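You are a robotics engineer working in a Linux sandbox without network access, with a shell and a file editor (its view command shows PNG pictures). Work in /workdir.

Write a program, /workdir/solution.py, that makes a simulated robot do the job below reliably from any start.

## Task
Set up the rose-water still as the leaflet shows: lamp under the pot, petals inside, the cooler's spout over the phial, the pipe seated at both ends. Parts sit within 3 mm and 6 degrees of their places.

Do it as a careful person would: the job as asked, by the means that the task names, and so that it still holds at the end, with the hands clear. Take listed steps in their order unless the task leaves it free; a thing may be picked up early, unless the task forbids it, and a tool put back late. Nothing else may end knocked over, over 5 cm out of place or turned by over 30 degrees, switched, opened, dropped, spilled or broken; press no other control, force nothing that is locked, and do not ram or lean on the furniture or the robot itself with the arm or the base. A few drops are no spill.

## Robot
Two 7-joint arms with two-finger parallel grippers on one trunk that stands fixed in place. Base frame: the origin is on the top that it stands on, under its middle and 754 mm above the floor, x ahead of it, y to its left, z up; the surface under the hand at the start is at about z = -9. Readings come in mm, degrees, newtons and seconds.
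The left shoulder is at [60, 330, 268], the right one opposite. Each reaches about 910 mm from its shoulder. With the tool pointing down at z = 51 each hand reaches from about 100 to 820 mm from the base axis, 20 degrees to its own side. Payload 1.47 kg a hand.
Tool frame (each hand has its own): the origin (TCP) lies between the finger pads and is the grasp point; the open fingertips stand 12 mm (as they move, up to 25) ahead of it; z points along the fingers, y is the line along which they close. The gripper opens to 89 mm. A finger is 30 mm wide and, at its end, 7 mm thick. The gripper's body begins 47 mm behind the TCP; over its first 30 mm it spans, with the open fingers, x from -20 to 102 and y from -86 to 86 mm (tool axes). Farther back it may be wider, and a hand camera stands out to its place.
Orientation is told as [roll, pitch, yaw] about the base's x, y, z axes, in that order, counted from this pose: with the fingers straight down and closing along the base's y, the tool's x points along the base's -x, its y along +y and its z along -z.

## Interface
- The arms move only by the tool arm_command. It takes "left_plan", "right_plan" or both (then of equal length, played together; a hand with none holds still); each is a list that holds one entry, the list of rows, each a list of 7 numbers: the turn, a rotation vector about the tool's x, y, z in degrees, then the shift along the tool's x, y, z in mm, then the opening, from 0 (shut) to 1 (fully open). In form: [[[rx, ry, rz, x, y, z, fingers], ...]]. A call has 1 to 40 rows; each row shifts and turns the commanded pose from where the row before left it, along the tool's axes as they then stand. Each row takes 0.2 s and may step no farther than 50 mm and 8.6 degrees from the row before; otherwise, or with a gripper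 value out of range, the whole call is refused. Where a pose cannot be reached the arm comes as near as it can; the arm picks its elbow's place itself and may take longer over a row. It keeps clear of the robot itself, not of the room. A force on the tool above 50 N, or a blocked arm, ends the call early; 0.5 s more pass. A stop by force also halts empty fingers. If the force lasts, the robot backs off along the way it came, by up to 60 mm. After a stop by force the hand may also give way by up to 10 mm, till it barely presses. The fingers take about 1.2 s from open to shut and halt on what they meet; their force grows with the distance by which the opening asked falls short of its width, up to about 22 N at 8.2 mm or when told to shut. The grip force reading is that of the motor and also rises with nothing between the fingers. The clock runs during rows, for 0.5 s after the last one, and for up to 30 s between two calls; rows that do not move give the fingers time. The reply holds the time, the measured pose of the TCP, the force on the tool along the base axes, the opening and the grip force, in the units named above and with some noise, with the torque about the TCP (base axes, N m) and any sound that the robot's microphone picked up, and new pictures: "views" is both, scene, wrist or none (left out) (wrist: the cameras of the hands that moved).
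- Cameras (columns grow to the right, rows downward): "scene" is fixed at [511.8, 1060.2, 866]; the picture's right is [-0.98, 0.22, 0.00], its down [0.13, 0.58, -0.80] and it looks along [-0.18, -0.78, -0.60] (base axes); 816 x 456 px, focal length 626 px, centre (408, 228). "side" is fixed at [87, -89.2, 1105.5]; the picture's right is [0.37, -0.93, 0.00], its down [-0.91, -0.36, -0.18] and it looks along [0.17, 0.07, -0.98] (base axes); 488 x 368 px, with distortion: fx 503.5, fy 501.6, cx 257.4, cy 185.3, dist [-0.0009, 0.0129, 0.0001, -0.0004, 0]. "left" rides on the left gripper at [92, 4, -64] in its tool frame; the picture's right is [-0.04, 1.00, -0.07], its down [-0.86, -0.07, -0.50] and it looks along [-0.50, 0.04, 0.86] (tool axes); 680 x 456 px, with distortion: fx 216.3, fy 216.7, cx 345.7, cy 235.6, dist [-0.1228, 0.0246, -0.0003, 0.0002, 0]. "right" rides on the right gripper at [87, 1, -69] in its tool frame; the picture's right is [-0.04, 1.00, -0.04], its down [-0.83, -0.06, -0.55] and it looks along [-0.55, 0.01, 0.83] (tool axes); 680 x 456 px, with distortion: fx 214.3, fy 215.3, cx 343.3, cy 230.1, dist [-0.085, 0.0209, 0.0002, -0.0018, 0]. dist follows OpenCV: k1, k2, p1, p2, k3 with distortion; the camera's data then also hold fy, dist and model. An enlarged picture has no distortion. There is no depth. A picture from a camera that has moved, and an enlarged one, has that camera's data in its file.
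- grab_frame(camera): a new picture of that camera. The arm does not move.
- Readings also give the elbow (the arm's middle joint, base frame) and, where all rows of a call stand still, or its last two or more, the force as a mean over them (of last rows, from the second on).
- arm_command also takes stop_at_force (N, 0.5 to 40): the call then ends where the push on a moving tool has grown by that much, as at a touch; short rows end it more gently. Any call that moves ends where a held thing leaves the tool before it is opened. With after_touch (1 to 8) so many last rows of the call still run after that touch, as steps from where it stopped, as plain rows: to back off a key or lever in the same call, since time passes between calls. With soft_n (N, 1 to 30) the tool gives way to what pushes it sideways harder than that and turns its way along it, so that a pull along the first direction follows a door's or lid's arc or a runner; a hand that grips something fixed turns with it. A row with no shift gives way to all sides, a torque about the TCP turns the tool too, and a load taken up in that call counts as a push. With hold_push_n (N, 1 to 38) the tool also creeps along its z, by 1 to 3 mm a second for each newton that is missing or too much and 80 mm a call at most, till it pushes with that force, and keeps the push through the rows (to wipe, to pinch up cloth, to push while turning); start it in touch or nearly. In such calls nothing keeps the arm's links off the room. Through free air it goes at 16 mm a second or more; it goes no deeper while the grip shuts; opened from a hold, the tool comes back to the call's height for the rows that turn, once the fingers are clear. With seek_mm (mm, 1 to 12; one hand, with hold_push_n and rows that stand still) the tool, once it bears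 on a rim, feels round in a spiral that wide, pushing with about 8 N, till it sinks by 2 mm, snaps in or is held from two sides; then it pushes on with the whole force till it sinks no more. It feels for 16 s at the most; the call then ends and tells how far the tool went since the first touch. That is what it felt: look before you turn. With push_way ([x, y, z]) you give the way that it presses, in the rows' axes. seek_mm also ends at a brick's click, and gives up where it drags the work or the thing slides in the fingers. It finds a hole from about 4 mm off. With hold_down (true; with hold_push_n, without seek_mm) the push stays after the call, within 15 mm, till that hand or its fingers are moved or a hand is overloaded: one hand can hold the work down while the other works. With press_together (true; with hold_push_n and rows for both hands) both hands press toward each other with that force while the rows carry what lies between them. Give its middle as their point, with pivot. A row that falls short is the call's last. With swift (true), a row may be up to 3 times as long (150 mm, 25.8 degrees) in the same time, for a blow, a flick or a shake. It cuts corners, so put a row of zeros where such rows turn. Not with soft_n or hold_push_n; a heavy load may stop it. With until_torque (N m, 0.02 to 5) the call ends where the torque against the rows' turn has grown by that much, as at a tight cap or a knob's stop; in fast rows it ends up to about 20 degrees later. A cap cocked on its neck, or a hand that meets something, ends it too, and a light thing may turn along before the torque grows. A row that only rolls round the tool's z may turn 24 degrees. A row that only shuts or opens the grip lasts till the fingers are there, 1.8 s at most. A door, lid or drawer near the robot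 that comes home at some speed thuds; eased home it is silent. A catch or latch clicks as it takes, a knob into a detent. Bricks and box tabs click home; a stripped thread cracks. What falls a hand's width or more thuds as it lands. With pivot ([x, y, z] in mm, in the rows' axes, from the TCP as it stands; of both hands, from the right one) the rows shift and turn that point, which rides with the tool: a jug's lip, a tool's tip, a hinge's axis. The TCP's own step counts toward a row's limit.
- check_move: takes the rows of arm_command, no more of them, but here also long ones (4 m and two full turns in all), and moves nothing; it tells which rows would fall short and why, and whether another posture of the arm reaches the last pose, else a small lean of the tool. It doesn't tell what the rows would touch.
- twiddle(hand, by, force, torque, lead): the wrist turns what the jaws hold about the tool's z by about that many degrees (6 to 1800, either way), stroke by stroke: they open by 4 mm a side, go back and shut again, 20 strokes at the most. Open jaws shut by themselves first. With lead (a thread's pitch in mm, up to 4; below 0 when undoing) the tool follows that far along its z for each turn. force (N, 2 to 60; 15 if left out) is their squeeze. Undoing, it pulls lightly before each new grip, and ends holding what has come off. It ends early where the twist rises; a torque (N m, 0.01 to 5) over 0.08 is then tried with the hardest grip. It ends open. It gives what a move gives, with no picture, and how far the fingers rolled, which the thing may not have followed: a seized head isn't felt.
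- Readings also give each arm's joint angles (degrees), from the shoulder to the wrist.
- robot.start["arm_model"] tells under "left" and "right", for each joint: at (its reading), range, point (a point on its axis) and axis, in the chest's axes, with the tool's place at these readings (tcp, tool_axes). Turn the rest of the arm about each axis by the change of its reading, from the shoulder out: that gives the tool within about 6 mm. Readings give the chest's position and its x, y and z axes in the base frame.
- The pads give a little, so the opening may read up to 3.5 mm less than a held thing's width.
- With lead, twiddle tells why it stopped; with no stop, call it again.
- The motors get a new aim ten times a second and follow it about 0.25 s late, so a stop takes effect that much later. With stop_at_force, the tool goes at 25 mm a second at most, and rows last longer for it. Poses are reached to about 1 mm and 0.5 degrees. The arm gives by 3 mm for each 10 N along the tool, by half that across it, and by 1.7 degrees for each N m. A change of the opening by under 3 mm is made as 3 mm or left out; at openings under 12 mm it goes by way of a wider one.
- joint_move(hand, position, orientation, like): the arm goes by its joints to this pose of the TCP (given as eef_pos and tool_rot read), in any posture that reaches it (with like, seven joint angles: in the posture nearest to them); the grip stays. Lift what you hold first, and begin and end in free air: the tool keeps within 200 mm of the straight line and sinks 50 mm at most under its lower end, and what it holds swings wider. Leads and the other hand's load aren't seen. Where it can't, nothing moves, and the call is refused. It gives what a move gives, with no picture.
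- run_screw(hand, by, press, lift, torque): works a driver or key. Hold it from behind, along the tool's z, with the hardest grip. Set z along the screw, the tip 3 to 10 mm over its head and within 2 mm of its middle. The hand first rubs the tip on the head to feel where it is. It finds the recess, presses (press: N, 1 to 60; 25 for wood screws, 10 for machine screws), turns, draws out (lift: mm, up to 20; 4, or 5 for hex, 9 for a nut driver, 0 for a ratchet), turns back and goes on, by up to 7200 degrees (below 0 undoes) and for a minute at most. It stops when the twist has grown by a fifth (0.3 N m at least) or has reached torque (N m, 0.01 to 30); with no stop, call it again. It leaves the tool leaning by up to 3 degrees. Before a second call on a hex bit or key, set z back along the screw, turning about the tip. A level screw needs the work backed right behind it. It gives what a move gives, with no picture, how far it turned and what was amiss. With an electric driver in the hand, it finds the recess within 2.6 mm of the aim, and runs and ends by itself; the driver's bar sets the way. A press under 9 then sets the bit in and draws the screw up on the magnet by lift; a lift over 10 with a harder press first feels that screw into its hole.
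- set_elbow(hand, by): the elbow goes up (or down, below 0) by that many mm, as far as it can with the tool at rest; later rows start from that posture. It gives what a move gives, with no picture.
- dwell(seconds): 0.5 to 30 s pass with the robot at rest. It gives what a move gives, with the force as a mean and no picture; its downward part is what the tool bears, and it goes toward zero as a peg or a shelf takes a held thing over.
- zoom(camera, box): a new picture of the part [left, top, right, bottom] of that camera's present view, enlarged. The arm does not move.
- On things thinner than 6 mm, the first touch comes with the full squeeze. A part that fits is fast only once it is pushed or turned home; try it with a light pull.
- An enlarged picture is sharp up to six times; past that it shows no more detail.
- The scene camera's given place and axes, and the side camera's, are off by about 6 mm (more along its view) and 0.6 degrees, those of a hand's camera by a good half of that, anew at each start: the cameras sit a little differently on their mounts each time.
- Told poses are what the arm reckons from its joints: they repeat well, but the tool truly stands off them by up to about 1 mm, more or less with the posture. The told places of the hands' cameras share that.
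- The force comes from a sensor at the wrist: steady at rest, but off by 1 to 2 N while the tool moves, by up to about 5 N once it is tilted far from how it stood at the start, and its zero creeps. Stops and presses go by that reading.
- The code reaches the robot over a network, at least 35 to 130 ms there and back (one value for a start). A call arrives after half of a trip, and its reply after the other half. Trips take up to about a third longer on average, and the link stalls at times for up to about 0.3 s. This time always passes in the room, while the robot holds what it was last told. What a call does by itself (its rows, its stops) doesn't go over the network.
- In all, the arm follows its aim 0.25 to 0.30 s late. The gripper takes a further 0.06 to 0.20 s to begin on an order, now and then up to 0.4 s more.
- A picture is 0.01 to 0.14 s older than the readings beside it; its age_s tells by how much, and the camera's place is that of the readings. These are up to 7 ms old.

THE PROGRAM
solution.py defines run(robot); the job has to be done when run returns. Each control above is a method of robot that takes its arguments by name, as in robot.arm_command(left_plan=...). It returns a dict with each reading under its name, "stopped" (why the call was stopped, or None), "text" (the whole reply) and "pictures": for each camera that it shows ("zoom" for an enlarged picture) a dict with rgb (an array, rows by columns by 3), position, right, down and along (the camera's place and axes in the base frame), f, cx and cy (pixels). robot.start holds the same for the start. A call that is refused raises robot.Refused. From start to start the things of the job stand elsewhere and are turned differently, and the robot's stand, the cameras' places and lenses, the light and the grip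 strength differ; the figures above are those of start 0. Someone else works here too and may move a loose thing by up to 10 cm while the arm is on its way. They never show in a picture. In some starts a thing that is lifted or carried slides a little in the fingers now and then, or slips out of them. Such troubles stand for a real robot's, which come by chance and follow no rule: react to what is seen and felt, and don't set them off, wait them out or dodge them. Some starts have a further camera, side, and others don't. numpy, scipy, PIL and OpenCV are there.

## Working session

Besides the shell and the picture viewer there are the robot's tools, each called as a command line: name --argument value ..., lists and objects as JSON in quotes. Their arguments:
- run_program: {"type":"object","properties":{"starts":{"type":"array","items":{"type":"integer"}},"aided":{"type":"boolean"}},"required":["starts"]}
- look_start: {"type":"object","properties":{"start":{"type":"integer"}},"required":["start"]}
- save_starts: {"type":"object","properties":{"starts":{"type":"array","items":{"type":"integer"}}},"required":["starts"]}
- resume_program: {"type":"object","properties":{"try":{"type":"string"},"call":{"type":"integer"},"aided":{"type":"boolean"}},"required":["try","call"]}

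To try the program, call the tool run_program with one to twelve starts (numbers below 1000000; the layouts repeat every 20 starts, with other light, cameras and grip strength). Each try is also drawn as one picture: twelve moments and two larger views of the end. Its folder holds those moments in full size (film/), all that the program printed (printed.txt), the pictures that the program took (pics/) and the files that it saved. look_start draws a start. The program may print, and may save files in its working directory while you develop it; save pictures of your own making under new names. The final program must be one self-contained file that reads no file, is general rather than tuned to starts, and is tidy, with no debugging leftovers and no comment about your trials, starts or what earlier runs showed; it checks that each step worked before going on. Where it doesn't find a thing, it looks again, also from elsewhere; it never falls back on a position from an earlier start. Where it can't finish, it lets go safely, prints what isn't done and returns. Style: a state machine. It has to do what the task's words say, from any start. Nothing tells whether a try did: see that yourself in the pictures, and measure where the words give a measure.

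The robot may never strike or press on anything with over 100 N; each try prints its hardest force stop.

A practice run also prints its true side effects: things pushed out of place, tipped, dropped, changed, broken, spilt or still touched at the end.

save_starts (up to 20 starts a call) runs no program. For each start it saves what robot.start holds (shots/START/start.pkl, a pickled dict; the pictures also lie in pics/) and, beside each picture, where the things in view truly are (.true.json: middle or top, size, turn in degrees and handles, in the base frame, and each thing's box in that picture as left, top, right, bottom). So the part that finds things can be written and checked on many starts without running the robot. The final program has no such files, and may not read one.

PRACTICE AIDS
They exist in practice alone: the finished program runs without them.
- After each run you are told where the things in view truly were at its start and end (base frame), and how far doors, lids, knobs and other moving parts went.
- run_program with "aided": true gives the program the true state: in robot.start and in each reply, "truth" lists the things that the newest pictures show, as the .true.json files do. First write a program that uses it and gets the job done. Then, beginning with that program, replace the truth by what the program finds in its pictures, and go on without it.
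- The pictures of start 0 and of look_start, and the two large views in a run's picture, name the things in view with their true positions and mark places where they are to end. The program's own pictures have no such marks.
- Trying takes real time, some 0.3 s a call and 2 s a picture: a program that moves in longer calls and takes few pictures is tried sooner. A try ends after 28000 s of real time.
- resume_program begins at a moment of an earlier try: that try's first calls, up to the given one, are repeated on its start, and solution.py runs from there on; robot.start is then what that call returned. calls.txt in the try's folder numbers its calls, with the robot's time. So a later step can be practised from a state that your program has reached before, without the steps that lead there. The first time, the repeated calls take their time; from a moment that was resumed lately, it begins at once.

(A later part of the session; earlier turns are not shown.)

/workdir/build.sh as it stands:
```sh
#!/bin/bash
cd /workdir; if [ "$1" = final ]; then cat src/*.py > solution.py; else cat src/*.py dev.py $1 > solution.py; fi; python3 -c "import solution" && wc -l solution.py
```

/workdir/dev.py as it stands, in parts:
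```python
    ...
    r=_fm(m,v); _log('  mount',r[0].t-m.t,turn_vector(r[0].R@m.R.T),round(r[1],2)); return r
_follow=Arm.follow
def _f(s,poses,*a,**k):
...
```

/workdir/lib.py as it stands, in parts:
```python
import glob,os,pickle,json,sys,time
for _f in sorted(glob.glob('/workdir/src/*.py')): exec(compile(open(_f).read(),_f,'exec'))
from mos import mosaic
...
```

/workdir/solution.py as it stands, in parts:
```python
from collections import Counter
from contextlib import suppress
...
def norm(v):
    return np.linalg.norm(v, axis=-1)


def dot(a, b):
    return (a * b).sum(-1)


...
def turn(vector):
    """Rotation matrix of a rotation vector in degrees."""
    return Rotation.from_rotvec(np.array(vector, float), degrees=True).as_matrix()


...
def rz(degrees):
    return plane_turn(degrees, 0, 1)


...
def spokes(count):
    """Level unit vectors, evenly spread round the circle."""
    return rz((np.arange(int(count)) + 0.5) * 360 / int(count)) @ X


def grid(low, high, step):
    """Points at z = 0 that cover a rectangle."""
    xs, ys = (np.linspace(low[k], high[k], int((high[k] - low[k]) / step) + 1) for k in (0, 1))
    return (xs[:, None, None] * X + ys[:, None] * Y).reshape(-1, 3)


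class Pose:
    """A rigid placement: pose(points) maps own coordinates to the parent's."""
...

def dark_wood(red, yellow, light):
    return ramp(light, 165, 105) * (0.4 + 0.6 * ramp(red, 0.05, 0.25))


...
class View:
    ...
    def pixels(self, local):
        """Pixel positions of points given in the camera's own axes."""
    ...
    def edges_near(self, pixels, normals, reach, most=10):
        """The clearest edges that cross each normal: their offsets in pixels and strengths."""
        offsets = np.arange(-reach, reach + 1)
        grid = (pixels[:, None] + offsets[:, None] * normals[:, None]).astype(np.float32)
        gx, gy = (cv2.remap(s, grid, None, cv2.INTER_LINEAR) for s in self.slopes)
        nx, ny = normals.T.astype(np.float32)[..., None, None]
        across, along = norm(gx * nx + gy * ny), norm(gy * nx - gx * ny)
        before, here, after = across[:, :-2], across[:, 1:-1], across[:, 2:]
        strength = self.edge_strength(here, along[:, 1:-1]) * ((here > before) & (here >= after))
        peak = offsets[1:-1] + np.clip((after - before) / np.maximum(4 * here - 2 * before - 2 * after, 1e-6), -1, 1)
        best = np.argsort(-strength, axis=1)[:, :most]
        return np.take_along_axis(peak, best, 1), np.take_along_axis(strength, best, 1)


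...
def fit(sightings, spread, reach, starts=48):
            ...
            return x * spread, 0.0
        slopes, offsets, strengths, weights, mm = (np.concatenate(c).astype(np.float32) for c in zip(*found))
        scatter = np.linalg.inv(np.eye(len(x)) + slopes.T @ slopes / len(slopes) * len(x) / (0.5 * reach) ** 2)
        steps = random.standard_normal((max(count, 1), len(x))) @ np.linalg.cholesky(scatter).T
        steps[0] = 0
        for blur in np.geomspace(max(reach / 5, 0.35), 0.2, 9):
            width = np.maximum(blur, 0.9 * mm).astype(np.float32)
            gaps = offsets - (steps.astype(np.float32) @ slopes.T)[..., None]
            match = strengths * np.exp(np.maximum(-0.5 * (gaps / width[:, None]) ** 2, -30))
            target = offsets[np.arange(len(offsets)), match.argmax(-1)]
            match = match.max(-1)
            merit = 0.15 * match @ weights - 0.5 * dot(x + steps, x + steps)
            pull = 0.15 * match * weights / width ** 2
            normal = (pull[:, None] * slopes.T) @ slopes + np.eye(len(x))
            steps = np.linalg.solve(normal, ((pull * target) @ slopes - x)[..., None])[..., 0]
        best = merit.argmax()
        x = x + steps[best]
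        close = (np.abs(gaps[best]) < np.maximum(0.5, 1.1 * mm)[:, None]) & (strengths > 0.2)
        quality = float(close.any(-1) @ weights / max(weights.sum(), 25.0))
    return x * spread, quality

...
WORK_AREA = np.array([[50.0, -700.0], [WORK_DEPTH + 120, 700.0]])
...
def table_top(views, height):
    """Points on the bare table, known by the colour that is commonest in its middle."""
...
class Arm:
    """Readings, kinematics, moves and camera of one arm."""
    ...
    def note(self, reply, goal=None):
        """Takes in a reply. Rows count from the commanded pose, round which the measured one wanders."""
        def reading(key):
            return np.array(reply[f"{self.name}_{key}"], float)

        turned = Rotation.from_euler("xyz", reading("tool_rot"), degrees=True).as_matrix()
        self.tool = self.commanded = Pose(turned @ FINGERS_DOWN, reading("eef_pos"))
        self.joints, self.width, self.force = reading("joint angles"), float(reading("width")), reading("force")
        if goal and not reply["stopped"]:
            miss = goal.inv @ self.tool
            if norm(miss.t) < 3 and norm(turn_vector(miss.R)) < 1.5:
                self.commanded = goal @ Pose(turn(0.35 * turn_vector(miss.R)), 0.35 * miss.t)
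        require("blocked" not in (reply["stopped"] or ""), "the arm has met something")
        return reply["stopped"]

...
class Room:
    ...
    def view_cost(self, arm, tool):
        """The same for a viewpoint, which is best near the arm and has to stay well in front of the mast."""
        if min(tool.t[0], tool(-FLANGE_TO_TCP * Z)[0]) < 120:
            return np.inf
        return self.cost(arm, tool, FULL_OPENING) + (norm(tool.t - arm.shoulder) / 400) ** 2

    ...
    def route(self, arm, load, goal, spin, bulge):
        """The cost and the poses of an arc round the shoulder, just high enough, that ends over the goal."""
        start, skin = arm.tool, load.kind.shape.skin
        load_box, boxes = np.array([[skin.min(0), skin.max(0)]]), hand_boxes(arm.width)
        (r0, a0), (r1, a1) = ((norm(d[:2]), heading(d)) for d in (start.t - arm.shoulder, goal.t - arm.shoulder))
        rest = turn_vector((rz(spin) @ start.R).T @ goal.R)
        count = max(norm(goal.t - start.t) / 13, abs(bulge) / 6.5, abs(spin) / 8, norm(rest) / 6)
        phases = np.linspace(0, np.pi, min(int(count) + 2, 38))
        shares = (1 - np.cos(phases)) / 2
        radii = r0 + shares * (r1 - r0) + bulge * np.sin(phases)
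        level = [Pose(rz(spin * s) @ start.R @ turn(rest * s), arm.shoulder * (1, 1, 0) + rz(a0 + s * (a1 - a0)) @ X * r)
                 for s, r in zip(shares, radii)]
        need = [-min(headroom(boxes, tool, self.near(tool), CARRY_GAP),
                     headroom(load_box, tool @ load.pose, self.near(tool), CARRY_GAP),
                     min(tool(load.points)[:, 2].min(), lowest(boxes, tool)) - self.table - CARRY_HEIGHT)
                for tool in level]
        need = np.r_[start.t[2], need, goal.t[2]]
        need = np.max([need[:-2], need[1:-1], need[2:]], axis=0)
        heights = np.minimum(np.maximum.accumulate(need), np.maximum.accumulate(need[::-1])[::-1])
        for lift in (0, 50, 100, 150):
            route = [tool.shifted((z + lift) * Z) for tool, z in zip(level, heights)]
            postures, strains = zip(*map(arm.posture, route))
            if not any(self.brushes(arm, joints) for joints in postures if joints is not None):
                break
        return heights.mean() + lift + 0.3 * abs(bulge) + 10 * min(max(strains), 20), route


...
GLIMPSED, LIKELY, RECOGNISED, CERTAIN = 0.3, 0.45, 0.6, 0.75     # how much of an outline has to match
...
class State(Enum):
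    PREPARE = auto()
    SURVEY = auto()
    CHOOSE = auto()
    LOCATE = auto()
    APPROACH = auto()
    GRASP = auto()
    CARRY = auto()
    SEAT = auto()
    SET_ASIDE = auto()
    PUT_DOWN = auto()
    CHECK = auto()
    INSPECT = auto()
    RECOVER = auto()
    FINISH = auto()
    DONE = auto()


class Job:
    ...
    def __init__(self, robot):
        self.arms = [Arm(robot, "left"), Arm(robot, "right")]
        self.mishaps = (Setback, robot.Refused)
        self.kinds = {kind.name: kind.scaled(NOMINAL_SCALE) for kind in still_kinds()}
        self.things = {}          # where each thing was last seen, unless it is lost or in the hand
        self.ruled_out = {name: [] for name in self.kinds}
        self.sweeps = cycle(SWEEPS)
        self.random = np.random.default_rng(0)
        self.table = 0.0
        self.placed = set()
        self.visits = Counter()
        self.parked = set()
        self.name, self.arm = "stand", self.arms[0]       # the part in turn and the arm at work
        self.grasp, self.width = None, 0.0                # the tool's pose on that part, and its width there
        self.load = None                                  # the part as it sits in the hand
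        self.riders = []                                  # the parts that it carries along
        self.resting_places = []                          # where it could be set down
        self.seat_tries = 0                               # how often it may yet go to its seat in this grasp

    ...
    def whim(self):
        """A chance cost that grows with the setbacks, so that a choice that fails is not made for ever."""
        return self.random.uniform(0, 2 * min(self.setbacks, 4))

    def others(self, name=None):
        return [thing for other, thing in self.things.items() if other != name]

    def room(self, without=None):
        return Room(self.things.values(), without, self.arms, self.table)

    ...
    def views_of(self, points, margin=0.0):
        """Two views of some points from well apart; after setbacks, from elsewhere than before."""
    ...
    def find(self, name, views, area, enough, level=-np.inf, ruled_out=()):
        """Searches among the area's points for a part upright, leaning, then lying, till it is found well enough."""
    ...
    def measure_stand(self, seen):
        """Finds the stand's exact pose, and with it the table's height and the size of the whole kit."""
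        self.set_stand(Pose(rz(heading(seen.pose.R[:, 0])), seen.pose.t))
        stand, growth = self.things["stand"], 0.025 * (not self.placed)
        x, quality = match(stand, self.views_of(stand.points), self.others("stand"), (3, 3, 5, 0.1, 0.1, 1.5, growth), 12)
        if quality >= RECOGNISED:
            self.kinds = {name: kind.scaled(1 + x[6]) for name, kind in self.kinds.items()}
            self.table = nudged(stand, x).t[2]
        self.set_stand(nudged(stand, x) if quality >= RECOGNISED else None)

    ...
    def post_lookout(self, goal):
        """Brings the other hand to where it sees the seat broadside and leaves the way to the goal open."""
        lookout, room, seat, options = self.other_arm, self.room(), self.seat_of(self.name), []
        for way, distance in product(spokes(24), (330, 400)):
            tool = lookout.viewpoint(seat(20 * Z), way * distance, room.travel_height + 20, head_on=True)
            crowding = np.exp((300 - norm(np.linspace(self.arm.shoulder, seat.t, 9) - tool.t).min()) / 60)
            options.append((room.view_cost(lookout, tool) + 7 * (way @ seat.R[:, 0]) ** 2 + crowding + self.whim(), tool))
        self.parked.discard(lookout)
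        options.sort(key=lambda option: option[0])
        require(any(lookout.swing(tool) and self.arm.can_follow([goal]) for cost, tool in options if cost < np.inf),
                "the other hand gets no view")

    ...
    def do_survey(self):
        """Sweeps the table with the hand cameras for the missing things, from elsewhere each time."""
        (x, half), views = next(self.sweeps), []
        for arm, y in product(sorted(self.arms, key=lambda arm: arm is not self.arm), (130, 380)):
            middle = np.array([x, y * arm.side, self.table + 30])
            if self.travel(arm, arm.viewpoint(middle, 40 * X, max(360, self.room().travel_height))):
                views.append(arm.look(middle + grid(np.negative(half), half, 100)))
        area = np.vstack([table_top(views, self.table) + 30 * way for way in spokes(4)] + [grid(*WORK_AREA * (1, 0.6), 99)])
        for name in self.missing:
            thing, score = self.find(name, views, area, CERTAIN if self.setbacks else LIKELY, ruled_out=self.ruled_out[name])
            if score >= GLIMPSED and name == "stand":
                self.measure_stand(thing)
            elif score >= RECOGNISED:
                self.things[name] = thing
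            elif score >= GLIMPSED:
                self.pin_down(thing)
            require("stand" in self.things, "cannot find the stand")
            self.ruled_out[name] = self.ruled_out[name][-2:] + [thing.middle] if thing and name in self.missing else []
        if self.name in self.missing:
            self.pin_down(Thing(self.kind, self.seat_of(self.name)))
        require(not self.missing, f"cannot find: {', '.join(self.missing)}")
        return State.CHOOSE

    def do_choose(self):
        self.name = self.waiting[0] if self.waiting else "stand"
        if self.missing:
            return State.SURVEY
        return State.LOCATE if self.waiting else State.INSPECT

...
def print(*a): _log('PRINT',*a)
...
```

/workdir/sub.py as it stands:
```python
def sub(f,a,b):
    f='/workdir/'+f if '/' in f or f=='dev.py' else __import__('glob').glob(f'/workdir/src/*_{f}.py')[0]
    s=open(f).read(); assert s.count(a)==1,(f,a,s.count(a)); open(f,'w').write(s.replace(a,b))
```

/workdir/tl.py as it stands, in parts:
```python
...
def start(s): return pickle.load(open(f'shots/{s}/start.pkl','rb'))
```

```bash
cd /workdir && cat > w/cams.py <<'E'
import pickle,glob,numpy as np
np.set_printoptions(precision=0,suppress=True)
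P=[]
for s in range(40):
    d=pickle.load(open(f'shots/{s}/start.pkl','rb'))
    p=d['pictures']; P.append(np.r_[p['scene']['position'], p['side']['position'] if 'side' in p else [np.nan]*3])
P=np.array(P); print(P[:20]); print(np.nanmin(P,0),np.nanmax(P,0))
E
python3 w/cams.py; ./build.sh final; awk 'length>120{print FILENAME":"FNR": "length}' src/*.py
cat > w/lint.py <<'E'
import ast,collections,re,builtins
src=open('/workdir/solution.py').read(); t=ast.parse(src)
words=collections.Counter(re.findall(r'[A-Za-z_]\w*',src))
top=set()
for n in t.body:
    if isinstance(n,(ast.FunctionDef,ast.ClassDef)): top.add(n.name)
    elif isinstance(n,(ast.Import,ast.ImportFrom)): top|={(a.asname or a.name) for a in n.names}
    elif isinstance(n,ast.Assign): top|={x.id for tt in n.targets for x in ast.walk(tt) if isinstance(x,ast.Name)}
loads=collections.Counter(x.id for x in ast.walk(t) if isinstance(x,ast.Name) and isinstance(x.ctx,ast.Load))
print('unused top',[n for n in top if not loads[n]])
al=collections.Counter(x.attr for x in ast.walk(t) if isinstance(x,ast.Attribute) and isinstance(x.ctx,ast.Load))
print('unused attrs',{x.attr for x in ast.walk(t) if isinstance(x,ast.Attribute) and isinstance(x.ctx,ast.Store) and not al[x.attr]})
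print('unused methods',[f.name for c in t.body if isinstance(c,ast.ClassDef) for f in c.body if isinstance(f,ast.FunctionDef) and not al[f.name] and not f.name.startswith(('__','do_'))])
for f in ast.walk(t):
    if isinstance(f,ast.FunctionDef):
        st={x.id for x in ast.walk(f) if isinstance(x,ast.Name) and isinstance(x.ctx,ast.Store)}|{a.arg for a in f.args.args}
        ld={x.id for x in ast.walk(f) if isinstance(x,ast.Name) and isinstance(x.ctx,ast.Load)}
        u=st-ld-{'_','self'}; sh=st&(top|set(dir(builtins)))-{'_'}
        if u or sh: print(f.name,'unused',u,'shadows',sh)
        if f.end_lineno-f.lineno>34: print('long',f.name,f.end_lineno-f.lineno)
print('blank runs',[src[:m.start()].count('\n') for m in re.finditer(r'\n{4,}',src)])
E
python3 w/lint.py
```

```text
[[ 512. 1060.  866.   87.  -89. 1106.]
 [ 785.  523.  850.   24.  196. 1109.]
 [  -0. -462.  876.  544.  236. 1420.]
 [-101. -262.  942.  347.  204. 1108.]
 [ 925. -132.  819. -754. 2698.  679.]
 [-309. -473. 1136.   89.   -3. 1052.]
 [ 850.  808. 1081. -136.   54. 1064.]
 [-122. -300.  939. -276.   90. 1370.]
 [1035.  447. 1087.  -80.  -44. 1065.]
 [ 340.  696.  657.  -55.   78. 1080.]
 [ 828.  127.  896.   13.   48. 1086.]
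 [1149.  139. 1170.  -59.  -29. 1101.]
 [  -2. -548.  926.   28.   48. 1112.]
 [ 786.  241.  893.   42. -195. 1085.]
 [ 744. -362.  790.  -30.  -79. 1057.]
 [-492. -727. 1586.   22. -306. 1096.]
 [ 794.  630.  688.  -15. -144. 1044.]
 [ 376.  959.  982.   67. -150. 1114.]
 [ -62. -591.  862. -121. -240. 1413.]
 [  20. -500.  953.  -90.   97. 1074.]]
[ -492.  -727.   646.  -754. -1812.   460.] [1190. 1060. 1586.  544. 2698. 1459.]
1756 solution.py
src/g_plan.py:192: 121
src/h_job.py:275: 122
src/h_job.py:307: 122
src/h_job.py:401: 124
src/h_job.py:403: 125
unused top ['run']
unused attrs {'joints', 'force'}
unused methods []
dark_wood unused {'yellow'} shadows set()
fit unused set() shadows {'match'}
edges_near unused set() shadows {'grid'}
blank runs [263, 610]
```

```bash
cd /workdir && cp -r src w/src_before_tidy && cat > w/tidy1.py <<'E'
import sys,glob,re; sys.path.insert(0,'/workdir')
from sub import sub
sub('geom','from collections import Counter','''"""Sets up the rose-water still.

A state machine (class Job) takes the parts in the leaflet's order. It finds each one by fitting its outline to
the hand cameras' pictures, picks a grasp that also suits the seat, measures how the part sits in the fingers,
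lowers it by feel, and looks whether it is seated before it goes on. Lengths are in mm, angles in degrees.
"""

from collections import Counter''')
sub('parts','def dark_wood(red, yellow, light):','def dark_wood(red, _, light):')
sub('view','''        grid = (pixels[:, None] + offsets[:, None] * normals[:, None]).astype(np.float32)
        gx, gy = (cv2.remap(s, grid, None''','''        probes = (pixels[:, None] + offsets[:, None] * normals[:, None]).astype(np.float32)
        gx, gy = (cv2.remap(s, probes, None''')
sub('view','''            match = strengths * np.exp(np.maximum(-0.5 * (gaps / width[:, None]) ** 2, -30))
            target = offsets[np.arange(len(offsets)), match.argmax(-1)]
            match = match.max(-1)
            merit = 0.15 * match @ weights - 0.5 * dot(x + steps, x + steps)
            pull = 0.15 * match * weights / width ** 2''','''            support = strengths * np.exp(np.maximum(-0.5 * (gaps / width[:, None]) ** 2, -30))
            target = offsets[np.arange(len(offsets)), support.argmax(-1)]
            support = support.max(-1)
            merit = 0.15 * support @ weights - 0.5 * dot(x + steps, x + steps)
            pull = 0.15 * support * weights / width ** 2''')
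sub('arm','''self.joints, self.width, self.force = reading("joint angles"), float(reading("width")), reading("force")''','''self.width = float(reading("width"))''')
sub('dev.py','_follow=Arm.follow','''_note=Arm.note
def _nt(s,reply,goal=None):
    s.joints=np.array(reply[s.name+'_joint angles']); s.force=np.array(reply[s.name+'_force']); return _note(s,reply,goal)
Arm.note=_nt
_follow=Arm.follow''')
sub('plan','''        level = [Pose(rz(spin * s) @ start.R @ turn(rest * s), arm.shoulder * (1, 1, 0) + rz(a0 + s * (a1 - a0)) @ X * r)
                 for s, r in zip(shares, radii)]''','''        track = arm.shoulder * (1, 1, 0) + rz(a0 + shares * (a1 - a0)) @ X * radii[:, None]
        level = [Pose(rz(spin * share) @ start.R @ turn(rest * share), spot) for share, spot in zip(shares, track)]''')
sub('job','''        x, quality = match(stand, self.views_of(stand.points), self.others("stand"), (3, 3, 5, 0.1, 0.1, 1.5, growth), 12)''',
'''        views = self.views_of(stand.points)
        x, quality = match(stand, views, self.others("stand"), (3, 3, 5, 0.1, 0.1, 1.5, growth), 12)''')
sub('job','''            options.append((room.view_cost(lookout, tool) + 7 * (way @ seat.R[:, 0]) ** 2 + crowding + self.whim(), tool))''',
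'''            end_on = 7 * (way @ seat.R[:, 0]) ** 2
            options.append((room.view_cost(lookout, tool) + end_on + crowding + self.whim(), tool))''')
sub('job','''        area = np.vstack([table_top(views, self.table) + 30 * way for way in spokes(4)] + [grid(*WORK_AREA * (1, 0.6), 99)])
        for name in self.missing:
            thing, score = self.find(name, views, area, CERTAIN if self.setbacks else LIKELY, ruled_out=self.ruled_out[name])''',
'''        bare, enough = table_top(views, self.table), CERTAIN if self.setbacks else LIKELY
        area = np.vstack([bare + 30 * way for way in spokes(4)] + [grid(*WORK_AREA * (1, 0.6), 99)])
        for name in self.missing:
            thing, score = self.find(name, views, area, enough, ruled_out=self.ruled_out[name])''')
sub('job','''    PREPARE = auto()
    SURVEY = auto()
    CHOOSE = auto()
    LOCATE = auto()
    APPROACH = auto()
    GRASP = auto()
    CARRY = auto()
    SEAT = auto()
    SET_ASIDE = auto()
    PUT_DOWN = auto()
    CHECK = auto()
    INSPECT = auto()
''','''    """Each part goes from CHOOSE to CHECK; one that needs another grasp goes by SET_ASIDE and PUT_DOWN."""
    PREPARE = auto()
    SURVEY = auto()
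    CHOOSE = auto()
    LOCATE = auto()
    APPROACH = auto()
    GRASP = auto()
    CARRY = auto()
    SEAT = auto()
    CHECK = auto()
    SET_ASIDE = auto()
    PUT_DOWN = auto()
    INSPECT = auto()
''')
sub('job','''        self.mishaps = (Setback, robot.Refused)
''','''        self.mishaps = (Setback, robot.Refused, LookupError, ValueError)
''')
sub('job','''    def do_choose(self):
''','''    def do_choose(self):
        """Turns to the leaflet's first step that is not done."""
''')
for i,f in enumerate(sorted(glob.glob('/workdir/src/*.py'))):
    s=open(f).read().strip('\n')+'\n'
    open(f,'w').write(('\n\n' if i else '')+s)
E
python3 w/tidy1.py && ./build.sh final && awk 'length>120{print FILENAME":"FNR": "length}' src/*.py; python3 w/lint.py; grep -n -i -E "start [0-9]|trial|debug|truth|open\(|pickle|TODO|earlier" solution.py; grep -n "#" solution.py | cut -c1-150 | sed -E 's/^([0-9]+):.*(#.*)/\1 \2/'
```

```text
1766 solution.py
unused top ['run']
unused attrs set()
unused methods []
blank runs []
676:    Each earlier view may be off by as much as the arm's reckoning drifts on the way from there.
22 # ---------------------------------------------------------------- geometry
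128 # ---------------------------------------------------------------- shapes
163 # origin, axis, r1, z1, r2, z2, weight
164 # point, tangent, two face normals, two weights
274 # ---------------------------------------------------------------- the still's parts at nominal size
384 # how far the pads may reach below it
394 # how well a colour fits, from its redness, yellowness and lightness
395 # its foot in the stand's axes
396 # how deep it sinks into its seat
397 # the best first
398 # rotations in which it can rest besides upright
399 # tilts at which it can be set down on its way back to upright
402 # the force with which it is set into its seat
403 # by how many degrees it may be off when seated
407 # its shape with the weight on the ends that go into the seat
439 # ---------------------------------------------------------------- the robot's build
479 # ---------------------------------------------------------------- pictures and edge fitting
621 # ---------------------------------------------------------------- finding things
623 # the parts lie within this distance ahead
800 # ---------------------------------------------------------------- one arm
957 # ---------------------------------------------------------------- planning
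960 # of a load above the table, which clears the holders on the boards
992 # where on the pads the grip may lie
1055 # the leaflet leans back behind the parts
1163 # ---------------------------------------------------------------- the job
1166 # how much of an outline has to match
1169 # distance ahead, half of what is framed
1170 # in the hand: sag, spread, reach
1172 # toward and across the camera
1174 # to any one state for any one part
1203 # where each thing was last seen, unless it is lost or in the hand
1211 # the part in turn and the arm at work
1212 # the tool's pose on that part, and its width there
1213 # the part as it sits in the hand
1214 # the parts that it carries along
1215 # where it could be set down
1216 # how often it may yet go to its seat in this grasp
1230 # ---- what is known
1295 # ---- moving
1361 # ---- looking
1539 # ---- states
```

run_program --starts '[1200,1201,1202,1203,1204,1205,1206,1207,1208,1209,1210,1211]'

```text
start 1200: the program ran to its end; ended at 558 s after 375 calls; force stops 0; side effects: none; picture: runs/027_start1200/film.png
truly, at the start (base frame, mm): still stand middle [229.0, -32.0, 36.0], turned 23.0 degrees; spirit lamp middle [215.0, 384.0, 13.0], turned -113.0 degrees; blue phial middle [186.0, -383.0, 25.0], turned 62.0 degrees; copper still pot middle [430.0, 298.0, 48.0], turned 5.0 degrees; petal basket middle [299.0, 215.0, 30.0], turned -140.0 degrees; onion dome middle [373.0, 179.0, 31.0], turned -57.0 degrees; coil cooler middle [283.0, -237.0, 54.0], turned 145.0 degrees; swan-neck pipe middle [421.0, -333.0, 32.0], turned -91.0 degrees; still leaflet middle [618.0, -35.0, 114.0], turned -89.0 degrees; pipe board middle [336.0, -331.0, 8.0], turned -91.0 degrees; pot board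 middle [357.0, 254.0, -5.0], turned -93.0 degrees
truly, at the end (base frame, mm): still stand middle [229.0, -32.0, 36.0], turned 23.0 degrees; spirit lamp middle [155.0, -63.0, 26.0], turned 135.0 degrees; blue phial middle [326.0, 9.0, 39.0], turned 115.0 degrees; copper still pot middle [155.0, -63.0, 97.0], turned -51.0 degrees; petal basket middle [155.0, -63.0, 134.0], turned -163.0 degrees; onion dome middle [155.0, -63.0, 167.0], turned -80.0 degrees; coil cooler middle [289.0, -7.0, 130.0], turned 22.0 degrees; swan-neck pipe middle [214.0, -39.0, 206.0], turned 22.0 degrees
The still is set up.

start 1201: the program ran to its end; ended at 547 s after 365 calls; force stops 0; side effects: none; picture: runs/027_start1201/film.png
truly, at the start (base frame, mm): still stand middle [256.0, 149.0, 37.0], turned -4.0 degrees; spirit lamp middle [267.0, 550.0, 18.0], turned -4.0 degrees; blue phial middle [140.0, -208.0, 23.0], turned -67.0 degrees; copper still pot middle [406.0, 535.0, 50.0], turned 124.0 degrees; petal basket middle [258.0, 391.0, 31.0], turned -47.0 degrees; onion dome middle [366.0, 396.0, 32.0], turned 69.0 degrees; coil cooler middle [292.0, -96.0, 56.0], turned -9.0 degrees; swan-neck pipe middle [385.0, -119.0, 33.0], turned -90.0 degrees; still leaflet middle [579.0, 155.0, 123.0], turned -96.0 degrees; pipe board middle [298.0, -120.0, 9.0], turned -90.0 degrees; pot board middle [346.0, 484.0, -5.0], turned -99.0 degrees; small yellow t-shirt middle [612.0, 536.0, 23.0], its own corners (two of the hem, then the upper outer ends) [[692.0, 533.0, -7.0], [619.0, 532.0, -7.0], [572.0, 639.0, -8.0], [660.0, 454.0, -8.0]], the middle of its top edge [531.0, 566.0, -4.0], 20% lying open
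truly, at the end (base frame, mm): still stand middle [256.0, 149.0, 37.0], turned -4.0 degrees; spirit lamp middle [174.0, 155.0, 27.0], turned -128.0 degrees; blue phial middle [364.0, 142.0, 40.0], turned -132.0 degrees; copper still pot middle [173.0, 156.0, 100.0], turned 14.0 degrees; petal basket middle [174.0, 155.0, 138.0], turned -111.0 degrees; onion dome middle [173.0, 156.0, 172.0], turned 4.0 degrees; coil cooler middle [322.0, 144.0, 134.0], turned -3.0 degrees; swan-neck pipe middle [239.0, 150.0, 212.0], turned -5.0 degrees
The still is set up.

start 1202: the program ran to its end; ended at 667 s after 464 calls; force stops 0; side effects: none; picture: runs/027_start1202/film.png
truly, at the start (base frame, mm): still stand middle [278.0, -35.0, 41.0], turned -174.0 degrees; spirit lamp middle [183.0, 429.0, 22.0], turned 109.0 degrees; blue phial middle [226.0, -277.0, 34.0], turned 113.0 degrees; copper still pot middle [308.0, 490.0, 49.0], turned 12.0 degrees; petal basket middle [234.0, 340.0, 35.0], turned 40.0 degrees; onion dome middle [322.0, 352.0, 36.0], turned -110.0 degrees; coil cooler middle [347.0, -149.0, 59.0], turned 106.0 degrees; swan-neck pipe middle [429.0, -221.0, 37.0], turned -87.0 degrees; still leaflet middle [583.0, 85.0, 119.0], turned -89.0 degrees; pipe board middle [345.0, -226.0, 13.0], turned -87.0 degrees; pot board middle [291.0, 351.0, 0.0], turned -86.0 degrees; small yellow t-shirt middle [548.0, 465.0, 28.0], its own corners (two of the hem, then the upper outer ends) [[626.0, 475.0, -2.0], [555.0, 462.0, -2.0], [491.0, 560.0, -3.0], [608.0, 392.0, -3.0]], the middle of its top edge [462.0, 481.0, 1.0], 20% lying open
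truly, at the end (base frame, mm): still stand middle [278.0, -35.0, 41.0], turned -174.0 degrees; spirit lamp middle [358.0, -27.0, 32.0], turned -6.0 degrees; blue phial middle [174.0, -45.0, 44.0], turned 137.0 degrees; copper still pot middle [357.0, -27.0, 102.0], turned -147.0 degrees; petal basket middle [356.0, -25.0, 139.0], turned -1.0 degrees; onion dome middle [357.0, -25.0, 171.0], turned -149.0 degrees; coil cooler middle [213.0, -41.0, 134.0], turned -175.0 degrees; swan-neck pipe middle [293.0, -31.0, 210.0], turned -173.0 degrees
basket: the move was stopped in row 6 (left hand): the held thing left the tool; the commanded pose is now the measured one
dome: the move was stopped in row 16 (left hand): the held thing left the tool; the commanded pose is now the measured one
dome: it is no longer where it was
The still is set up.

start 1203: the program ran to its end; ended at 574 s after 370 calls; force stops 0; side effects: none; picture: runs/027_start1203/film.png
truly, at the start (base frame, mm): still stand middle [236.0, 65.0, 40.0], turned 166.0 degrees; spirit lamp middle [272.0, 514.0, 21.0], turned 85.0 degrees; blue phial middle [303.0, -277.0, 34.0], turned -158.0 degrees; copper still pot middle [379.0, 545.0, 50.0], turned -99.0 degrees; petal basket middle [293.0, 316.0, 35.0], turned -156.0 degrees; onion dome middle [342.0, 335.0, 36.0], turned -131.0 degrees; coil cooler middle [330.0, -179.0, 59.0], turned -65.0 degrees; swan-neck pipe middle [414.0, -182.0, 37.0], turned -84.0 degrees; pipe board middle [327.0, -191.0, 12.0], turned -84.0 degrees; still leaflet middle [587.0, 92.0, 121.0], turned -93.0 degrees; pot board middle [304.0, 420.0, -2.0], turned -91.0 degrees
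truly, at the end (base frame, mm): still stand middle [236.0, 65.0, 40.0], turned 166.0 degrees; spirit lamp middle [316.0, 45.0, 31.0], turned -34.0 degrees; blue phial middle [130.0, 92.0, 43.0], turned -171.0 degrees; copper still pot middle [316.0, 46.0, 104.0], turned 130.0 degrees; petal basket middle [317.0, 45.0, 142.0], turned 160.0 degrees; onion dome middle [316.0, 45.0, 176.0], turned -175.0 degrees; coil cooler middle [170.0, 82.0, 138.0], turned 167.0 degrees; swan-neck pipe middle [252.0, 61.0, 216.0], turned 166.0 degrees
The still is set up.

start 1204: the program ran to its end; ended at 544 s after 359 calls; force stops 0; side effects: none; picture: runs/027_start1204/film.png
truly, at the start (base frame, mm): still stand middle [327.0, 74.0, 39.0], turned 161.0 degrees; spirit lamp middle [262.0, 478.0, 20.0], turned -94.0 degrees; blue phial middle [189.0, -321.0, 24.0], turned 85.0 degrees; copper still pot middle [451.0, 488.0, 51.0], turned -117.0 degrees; petal basket middle [314.0, 382.0, 33.0], turned 59.0 degrees; onion dome middle [340.0, 288.0, 34.0], turned -65.0 degrees; coil cooler middle [316.0, -150.0, 57.0], turned -171.0 degrees; swan-neck pipe middle [423.0, -211.0, 35.0], turned -88.0 degrees; pipe board middle [338.0, -213.0, 11.0], turned -88.0 degrees; still leaflet middle [617.0, 66.0, 125.0], turned -93.0 degrees; pot board middle [352.0, 389.0, -3.0], turned -91.0 degrees; small yellow t-shirt middle [622.0, 452.0, 25.0], its own corners (two of the hem, then the upper outer ends) [[702.0, 454.0, -5.0], [629.0, 448.0, -5.0], [577.0, 552.0, -6.0], [675.0, 373.0, -6.0]], the middle of its top edge [540.0, 477.0, -2.0], 20% lying open
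truly, at the end (base frame, mm): still stand middle [327.0, 74.0, 39.0], turned 161.0 degrees; spirit lamp middle [403.0, 48.0, 29.0], turned -167.0 degrees; blue phial middle [226.0, 109.0, 41.0], turned 82.0 degrees; copper still pot middle [404.0, 49.0, 101.0], turned 179.0 degrees; petal basket middle [404.0, 49.0, 138.0], turned -5.0 degrees; onion dome middle [403.0, 49.0, 171.0], turned -84.0 degrees; coil cooler middle [265.0, 96.0, 133.0], turned 161.0 degrees; swan-neck pipe middle [342.0, 70.0, 210.0], turned 161.0 degrees
The still is set up.

start 1205: the program ran to its end; ended at 530 s after 361 calls; force stops 0; side effects: none; picture: runs/027_start1205/film.png
truly, at the start (base frame, mm): still stand middle [321.0, 4.0, 37.0], turned 156.0 degrees; spirit lamp middle [219.0, 417.0, 19.0], turned -142.0 degrees; blue phial middle [303.0, -307.0, 31.0], turned 60.0 degrees; copper still pot middle [440.0, 415.0, 50.0], turned 90.0 degrees; petal basket middle [246.0, 295.0, 32.0], turned -144.0 degrees; onion dome middle [362.0, 282.0, 33.0], turned -11.0 degrees; coil cooler middle [332.0, -204.0, 56.0], turned -26.0 degrees; swan-neck pipe middle [398.0, -238.0, 34.0], turned -98.0 degrees; still leaflet middle [613.0, 38.0, 116.0], turned -90.0 degrees; pipe board middle [314.0, -226.0, 10.0], turned -98.0 degrees; pot board middle [361.0, 378.0, -3.0], turned -96.0 degrees; small yellow t-shirt middle [622.0, 441.0, 25.0], its own corners (two of the hem, then the upper outer ends) [[701.0, 440.0, -6.0], [628.0, 437.0, -6.0], [579.0, 542.0, -6.0], [671.0, 360.0, -6.0]], the middle of its top edge [539.0, 469.0, -2.0], 20% lying open
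truly, at the end (base frame, mm): still stand middle [321.0, 4.0, 37.0], turned 156.0 degrees; spirit lamp middle [394.0, -29.0, 28.0], turned 148.0 degrees; blue phial middle [225.0, 47.0, 40.0], turned -175.0 degrees; copper still pot middle [394.0, -29.0, 99.0], turned 50.0 degrees; petal basket middle [395.0, -29.0, 135.0], turned -169.0 degrees; onion dome middle [393.0, -29.0, 168.0], turned -52.0 degrees; coil cooler middle [263.0, 31.0, 131.0], turned 155.0 degrees; swan-neck pipe middle [336.0, -3.0, 207.0], turned 156.0 degrees
The still is set up.

start 1206: the program ran to its end; ended at 581 s after 394 calls; force stops 0; side effects: none; picture: runs/027_start1206/film.png
truly, at the start (base frame, mm): still stand middle [214.0, 130.0, 42.0], turned 89.0 degrees; spirit lamp middle [214.0, 504.0, 24.0], turned 81.0 degrees; blue phial middle [215.0, -335.0, 15.0], turned 180.0 degrees; copper still pot middle [372.0, 530.0, 55.0], turned 156.0 degrees; petal basket middle [210.0, 386.0, 37.0], turned 96.0 degrees; onion dome middle [303.0, 345.0, 38.0], turned 110.0 degrees; coil cooler middle [284.0, -96.0, 62.0], turned 157.0 degrees; swan-neck pipe middle [406.0, -160.0, 39.0], turned -83.0 degrees; pipe board middle [318.0, -171.0, 14.0], turned -83.0 degrees; still leaflet middle [588.0, 202.0, 121.0], turned -86.0 degrees; pot board middle [275.0, 436.0, 0.0], turned -79.0 degrees; small yellow t-shirt middle [541.0, 518.0, 28.0], its own corners (two of the hem, then the upper outer ends) [[620.0, 529.0, -3.0], [548.0, 515.0, -3.0], [485.0, 613.0, -3.0], [601.0, 446.0, -3.0]], the middle of its top edge [456.0, 535.0, 1.0], 20% lying open
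truly, at the end (base frame, mm): still stand middle [214.0, 130.0, 42.0], turned 89.0 degrees; spirit lamp middle [214.0, 47.0, 33.0], turned -24.0 degrees; blue phial middle [215.0, 239.0, 45.0], turned -41.0 degrees; copper still pot middle [214.0, 47.0, 106.0], turned 66.0 degrees; petal basket middle [215.0, 47.0, 144.0], turned 21.0 degrees; onion dome middle [214.0, 47.0, 178.0], turned 50.0 degrees; coil cooler middle [216.0, 197.0, 140.0], turned 88.0 degrees; swan-neck pipe middle [215.0, 112.0, 219.0], turned 89.0 degrees
The still is set up.

start 1207: the program ran to its end; ended at 560 s after 369 calls; force stops 0; side effects: none; picture: runs/027_start1207/film.png
truly, at the start (base frame, mm): still stand middle [291.0, 122.0, 43.0], turned -143.0 degrees; spirit lamp middle [264.0, 516.0, 25.0], turned 141.0 degrees; blue phial middle [204.0, -261.0, 37.0], turned 165.0 degrees; copper still pot middle [415.0, 451.0, 56.0], turned 2.0 degrees; petal basket middle [216.0, 330.0, 38.0], turned 44.0 degrees; onion dome middle [264.0, 430.0, 39.0], turned 30.0 degrees; coil cooler middle [326.0, -130.0, 61.0], turned 65.0 degrees; swan-neck pipe middle [406.0, -190.0, 40.0], turned -92.0 degrees; still leaflet middle [586.0, 171.0, 123.0], turned -90.0 degrees; pipe board middle [322.0, -187.0, 16.0], turned -92.0 degrees; pot board middle [325.0, 421.0, 3.0], turned -92.0 degrees; small yellow t-shirt middle [600.0, 490.0, 30.0], its own corners (two of the hem, then the upper outer ends) [[679.0, 491.0, 0.0], [606.0, 486.0, 0.0], [555.0, 591.0, 0.0], [651.0, 411.0, 0.0]], the middle of its top edge [517.0, 517.0, 4.0], 20% lying open
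truly, at the end (base frame, mm): still stand middle [291.0, 122.0, 43.0], turned -143.0 degrees; spirit lamp middle [355.0, 169.0, 34.0], turned 76.0 degrees; blue phial middle [208.0, 59.0, 46.0], turned -156.0 degrees; copper still pot middle [355.0, 169.0, 104.0], turned -21.0 degrees; petal basket middle [356.0, 169.0, 141.0], turned 36.0 degrees; onion dome middle [356.0, 169.0, 174.0], turned -24.0 degrees; coil cooler middle [240.0, 84.0, 137.0], turned -144.0 degrees; swan-neck pipe middle [306.0, 131.0, 212.0], turned -143.0 degrees
The still is set up.

start 1208: the program ran to its end; ended at 935 s after 609 calls; force stops 0; side effects: none; picture: runs/027_start1208/film.png
truly, at the start (base frame, mm): still stand middle [272.0, 41.0, 46.0], turned -128.0 degrees; spirit lamp middle [231.0, 412.0, 28.0], turned 128.0 degrees; blue phial middle [242.0, -404.0, 32.0], turned 121.0 degrees; copper still pot middle [352.0, 401.0, 59.0], turned -152.0 degrees; petal basket middle [248.0, 310.0, 41.0], turned -145.0 degrees; onion dome middle [341.0, 265.0, 42.0], turned 88.0 degrees; coil cooler middle [277.0, -225.0, 65.0], turned 114.0 degrees; swan-neck pipe middle [358.0, -250.0, 42.0], turned -89.0 degrees; still leaflet middle [572.0, 64.0, 132.0], turned -95.0 degrees; pipe board middle [271.0, -252.0, 18.0], turned -89.0 degrees; pot board middle [316.0, 342.0, 4.0], turned -87.0 degrees
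truly, at the end (base frame, mm): still stand middle [272.0, 41.0, 46.0], turned -128.0 degrees; spirit lamp middle [324.0, 105.0, 36.0], turned -14.0 degrees; blue phial middle [205.0, -43.0, 49.0], turned -168.0 degrees; copper still pot middle [323.0, 106.0, 109.0], turned 155.0 degrees; petal basket middle [323.0, 105.0, 147.0], turned 179.0 degrees; onion dome middle [322.0, 106.0, 181.0], turned 65.0 degrees; coil cooler middle [232.0, -11.0, 142.0], turned -128.0 degrees; swan-neck pipe middle [282.0, 55.0, 221.0], turned -127.0 degrees
lamp: no longer where last seen: lamp
cooler: the move was stopped in row 8 (left hand): the held thing left the tool; the commanded pose is now the measured one
cooler: it has left the hand
cooler: the move was stopped in row 4 (left hand): the held thing left the tool; the commanded pose is now the measured one
cooler: it has left the hand
cooler: the stand is not where it was
The still is set up.

start 1209: the program ran to its end; ended at 580 s after 396 calls; force stops 0; side effects: none; picture: runs/027_start1209/film.png
truly, at the start (base frame, mm): still stand middle [260.0, -180.0, 43.0], turned 6.0 degrees; spirit lamp middle [172.0, 136.0, 25.0], turned -112.0 degrees; blue phial middle [264.0, -567.0, 29.0], turned -68.0 degrees; copper still pot middle [281.0, 273.0, 56.0], turned -70.0 degrees; petal basket middle [229.0, 73.0, 38.0], turned -9.0 degrees; onion dome middle [317.0, 143.0, 39.0], turned 95.0 degrees; coil cooler middle [326.0, -377.0, 61.0], turned -107.0 degrees; swan-neck pipe middle [441.0, -422.0, 39.0], turned -87.0 degrees; still leaflet middle [592.0, -91.0, 130.0], turned -85.0 degrees; pipe board middle [355.0, -426.0, 15.0], turned -87.0 degrees; pot board middle [272.0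, 180.0, 2.0], turned -78.0 degrees
truly, at the end (base frame, mm): still stand middle [260.0, -180.0, 43.0], turned 6.0 degrees; spirit lamp middle [180.0, -188.0, 34.0], turned -61.0 degrees; blue phial middle [366.0, -169.0, 46.0], turned -3.0 degrees; copper still pot middle [179.0, -188.0, 105.0], turned -101.0 degrees; petal basket middle [179.0, -188.0, 142.0], turned -31.0 degrees; onion dome middle [180.0, -188.0, 175.0], turned 99.0 degrees; coil cooler middle [325.0, -173.0, 137.0], turned 6.0 degrees; swan-neck pipe middle [244.0, -181.0, 214.0], turned 5.0 degrees
The still is set up.

start 1210: the program ran to its end; ended at 676 s after 472 calls; force stops 0; side effects: none; picture: runs/027_start1210/film.png
truly, at the start (base frame, mm): still stand middle [362.0, 17.0, 44.0], turned 106.0 degrees; spirit lamp middle [259.0, 412.0, 26.0], turned 52.0 degrees; blue phial middle [202.0, -344.0, 37.0], turned 176.0 degrees; copper still pot middle [407.0, 404.0, 56.0], turned -80.0 degrees; petal basket middle [242.0, 301.0, 38.0], turned 76.0 degrees; onion dome middle [359.0, 282.0, 39.0], turned 106.0 degrees; coil cooler middle [284.0, -204.0, 62.0], turned -87.0 degrees; swan-neck pipe middle [382.0, -277.0, 40.0], turned -92.0 degrees; still leaflet middle [584.0, -30.0, 124.0], turned -96.0 degrees; pipe board middle [297.0, -274.0, 16.0], turned -92.0 degrees; pot board middle [342.0, 337.0, 3.0], turned -97.0 degrees; small yellow t-shirt middle [600.0, 374.0, 31.0], its own corners (two of the hem, then the upper outer ends) [[679.0, 374.0, 1.0], [606.0, 370.0, 1.0], [556.0, 476.0, 0.0], [650.0, 294.0, 0.0]], the middle of its top edge [517.0, 402.0, 4.0], 20% lying open
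truly, at the end (base frame, mm): still stand middle [362.0, 17.0, 44.0], turned 106.0 degrees; spirit lamp middle [384.0, -60.0, 34.0], turned -37.0 degrees; blue phial middle [333.0, 118.0, 47.0], turned -78.0 degrees; copper still pot middle [384.0, -60.0, 105.0], turned -140.0 degrees; petal basket middle [384.0, -61.0, 141.0], turned -3.0 degrees; onion dome middle [382.0, -61.0, 174.0], turned 63.0 degrees; coil cooler middle [344.0, 78.0, 137.0], turned 107.0 degrees; swan-neck pipe middle [365.0, 0.0, 213.0], turned 105.0 degrees
pot: it does not seem to sit in its place
basket: it has moved
basket: it is no longer where it was
The still is set up.

start 1211: the program ran to its end; ended at 521 s after 359 calls; force stops 0; side effects: none; picture: runs/027_start1211/film.png
truly, at the start (base frame, mm): still stand middle [336.0, 88.0, 45.0], turned -156.0 degrees; spirit lamp middle [217.0, 466.0, 26.0], turned 38.0 degrees; blue phial middle [275.0, -370.0, 31.0], turned 82.0 degrees; copper still pot middle [402.0, 463.0, 58.0], turned 127.0 degrees; petal basket middle [234.0, 323.0, 39.0], turned 1.0 degrees; onion dome middle [392.0, 296.0, 40.0], turned -92.0 degrees; coil cooler middle [347.0, -171.0, 64.0], turned -46.0 degrees; swan-neck pipe middle [451.0, -192.0, 41.0], turned -83.0 degrees; pipe board middle [365.0, -203.0, 17.0], turned -83.0 degrees; still leaflet middle [628.0, 136.0, 124.0], turned -86.0 degrees; pot board middle [338.0, 387.0, 3.0], turned -94.0 degrees
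truly, at the end (base frame, mm): still stand middle [336.0, 88.0, 45.0], turned -156.0 degrees; spirit lamp middle [411.0, 121.0, 35.0], turned -89.0 degrees; blue phial middle [237.0, 44.0, 48.0], turned 136.0 degrees; copper still pot middle [411.0, 122.0, 108.0], turned 91.0 degrees; petal basket middle [411.0, 121.0, 146.0], turned -20.0 degrees; onion dome middle [411.0, 121.0, 179.0], turned -128.0 degrees; coil cooler middle [275.0, 61.0, 141.0], turned -157.0 degrees; swan-neck pipe middle [351.0, 94.0, 219.0], turned -156.0 degrees
The still is set up.
```

```bash
cd /workdir && cat > w/ends.py <<'E'
import sys,json,glob,numpy as np
G=dict(lamp=(-85,37.5),phial=(112,50.5),pot=(-85,112.5),basket=(-85,151.5),dome=(-85,186),cooler=(68.5,147.3),pipe=(-17.5,228))
def scale(l):
    for f in glob.glob(f'/workdir/shots/{l}/**/*.true.json',recursive=True):
        d=json.load(open(f))
        for t in (d['things'] if isinstance(d,dict) else d):
            if t['name']=='still stand': return max(t['size'])/300
for line in sys.stdin:
    v=[float(x) for x in line.replace(';',' ').split()]
    if not v: continue
    n=int(v[0]); s=scale(n%20); st=np.array(v[1:4]); yaw=v[4]; P=np.array(v[5:26]).reshape(7,3); cy,py=v[26:28]
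    a=np.radians(-yaw); R=np.array([[np.cos(a),-np.sin(a),0],[np.sin(a),np.cos(a),0],[0,0,1]])
    e=[np.linalg.norm(R@(p-st)-np.array([x,0,z-48])*s) for p,(x,z) in zip(P,G.values())]
    w=lambda d:abs((d+180)%360-180)
    print(n,f's={s:.3f}',' '.join(f'{k}:{x:.1f}' for k,x in zip(G,e)),'yaw',w(cy-yaw),w(py-yaw),'OK' if max(e)<3 and max(w(cy-yaw),w(py-yaw))<6 else 'BAD')
E
cat > w/ends027.txt <<'E'
1200 229 -32 36 23; 155 -63 26; 326 9 39; 155 -63 97; 155 -63 134; 155 -63 167; 289 -7 130; 214 -39 206; 22 22
1201 256 149 37 -4; 174 155 27; 364 142 40; 173 156 100; 174 155 138; 173 156 172; 322 144 134; 239 150 212; -3 -5
1202 278 -35 41 -174; 358 -27 32; 174 -45 44; 357 -27 102; 356 -25 139; 357 -25 171; 213 -41 134; 293 -31 210; -175 -173
1203 236 65 40 166; 316 45 31; 130 92 43; 316 46 104; 317 45 142; 316 45 176; 170 82 138; 252 61 216; 167 166
1204 327 74 39 161; 403 48 29; 226 109 41; 404 49 101; 404 49 138; 403 49 171; 265 96 133; 342 70 210; 161 161
1205 321 4 37 156; 394 -29 28; 225 47 40; 394 -29 99; 395 -29 135; 393 -29 168; 263 31 131; 336 -3 207; 155 156
1206 214 130 42 89; 214 47 33; 215 239 45; 214 47 106; 215 47 144; 214 47 178; 216 197 140; 215 112 219; 88 89
1207 291 122 43 -143; 355 169 34; 208 59 46; 355 169 104; 356 169 141; 356 169 174; 240 84 137; 306 131 212; -144 -143
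1208 272 41 46 -128; 324 105 36; 205 -43 49; 323 106 109; 323 105 147; 322 106 181; 232 -11 142; 282 55 221; -128 -127
1209 260 -180 43 6; 180 -188 34; 366 -169 46; 179 -188 105; 179 -188 142; 180 -188 175; 325 -173 137; 244 -181 214; 6 5
1210 362 17 44 106; 384 -60 34; 333 118 47; 384 -60 105; 384 -61 141; 382 -61 174; 344 78 137; 365 0 213; 107 105
1211 336 88 45 -156; 411 121 35; 237 44 48; 411 122 108; 411 121 146; 411 121 179; 275 61 141; 351 94 219; -157 -156
E
python3 w/ends.py < w/ends027.txt; cp solution.py w/final_v1.py; ls runs/027_start1208 runs/027_start1208/pics | head -20; wc -l runs/027_start1208/calls.txt; sed -n 300,312p runs/027_start1208/calls.txt | cut -c1-200
```

```text
1200 s=0.947 lamp:0.5 phial:1.0 pot:0.5 basket:0.4 dome:0.6 cooler:0.5 pipe:0.7 yaw 1.0 1.0 OK
1201 s=0.970 lamp:0.4 phial:0.9 pot:1.5 basket:0.7 dome:1.8 cooler:0.8 pipe:0.4 yaw 1.0 1.0 OK
1202 s=0.940 lamp:1.1 phial:1.4 pot:0.7 basket:2.3 dome:1.7 cooler:1.3 pipe:2.7 yaw 1.0 1.0 OK
1203 s=0.977 lamp:1.4 phial:0.8 pot:1.6 basket:1.0 dome:1.3 cooler:1.7 pipe:0.6 yaw 1.0 0.0 OK
1204 s=0.953 lamp:0.7 phial:0.5 pot:1.5 basket:1.5 dome:1.6 cooler:1.0 pipe:1.7 yaw 0.0 0.0 OK
1205 s=0.940 lamp:1.0 phial:0.7 pot:1.5 basket:1.3 dome:1.7 cooler:1.3 pipe:0.9 yaw 1.0 0.0 OK
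1206 s=0.977 lamp:1.9 phial:1.1 pot:1.8 basket:2.6 dome:1.9 cooler:1.3 pipe:2.0 yaw 1.0 0.0 OK
1207 s=0.937 lamp:1.3 phial:1.0 pot:1.2 basket:2.0 dome:2.4 cooler:1.2 pipe:2.1 yaw 1.0 0.0 OK
1208 s=0.970 lamp:1.6 phial:1.7 pot:0.5 basket:1.2 dome:1.4 cooler:1.0 pipe:0.9 yaw 0.0 1.0 OK
1209 s=0.950 lamp:1.1 phial:0.7 pot:1.1 basket:1.1 dome:1.0 cooler:0.5 pipe:0.9 yaw 0.0 1.0 OK
1210 s=0.937 lamp:0.5 phial:0.7 pot:0.8 basket:1.5 dome:2.5 cooler:0.7 pipe:2.0 yaw 1.0 1.0 OK
1211 s=0.967 lamp:0.5 phial:0.6 pot:0.9 basket:1.0 dome:0.7 cooler:0.5 pipe:1.0 yaw 1.0 0.0 OK
runs/027_start1208:
calls.txt
film
film.png
pics
printed.txt
solution.py

runs/027_start1208/pics:
000_left.json
000_left.png
000_right.json
000_right.png
000_scene.json
000_scene.png
000_side.json
000_side.png
010_zoom.json
010_zoom.png
015_zoom.json
609 runs/027_start1208/calls.txt
300 492.4 s zoom
301 493.6 s arm_command
302 494.8 s arm_command
303 498.0 s arm_command
304 499.4 s arm_command
305 501.0 s arm_command
306 502.9 s arm_command
307 503.0 s zoom
308 504.5 s arm_command
309 507.4 s joint_move
310 508.4 s dwell
311 510.9 s joint_move
312 512.0 s dwell
```

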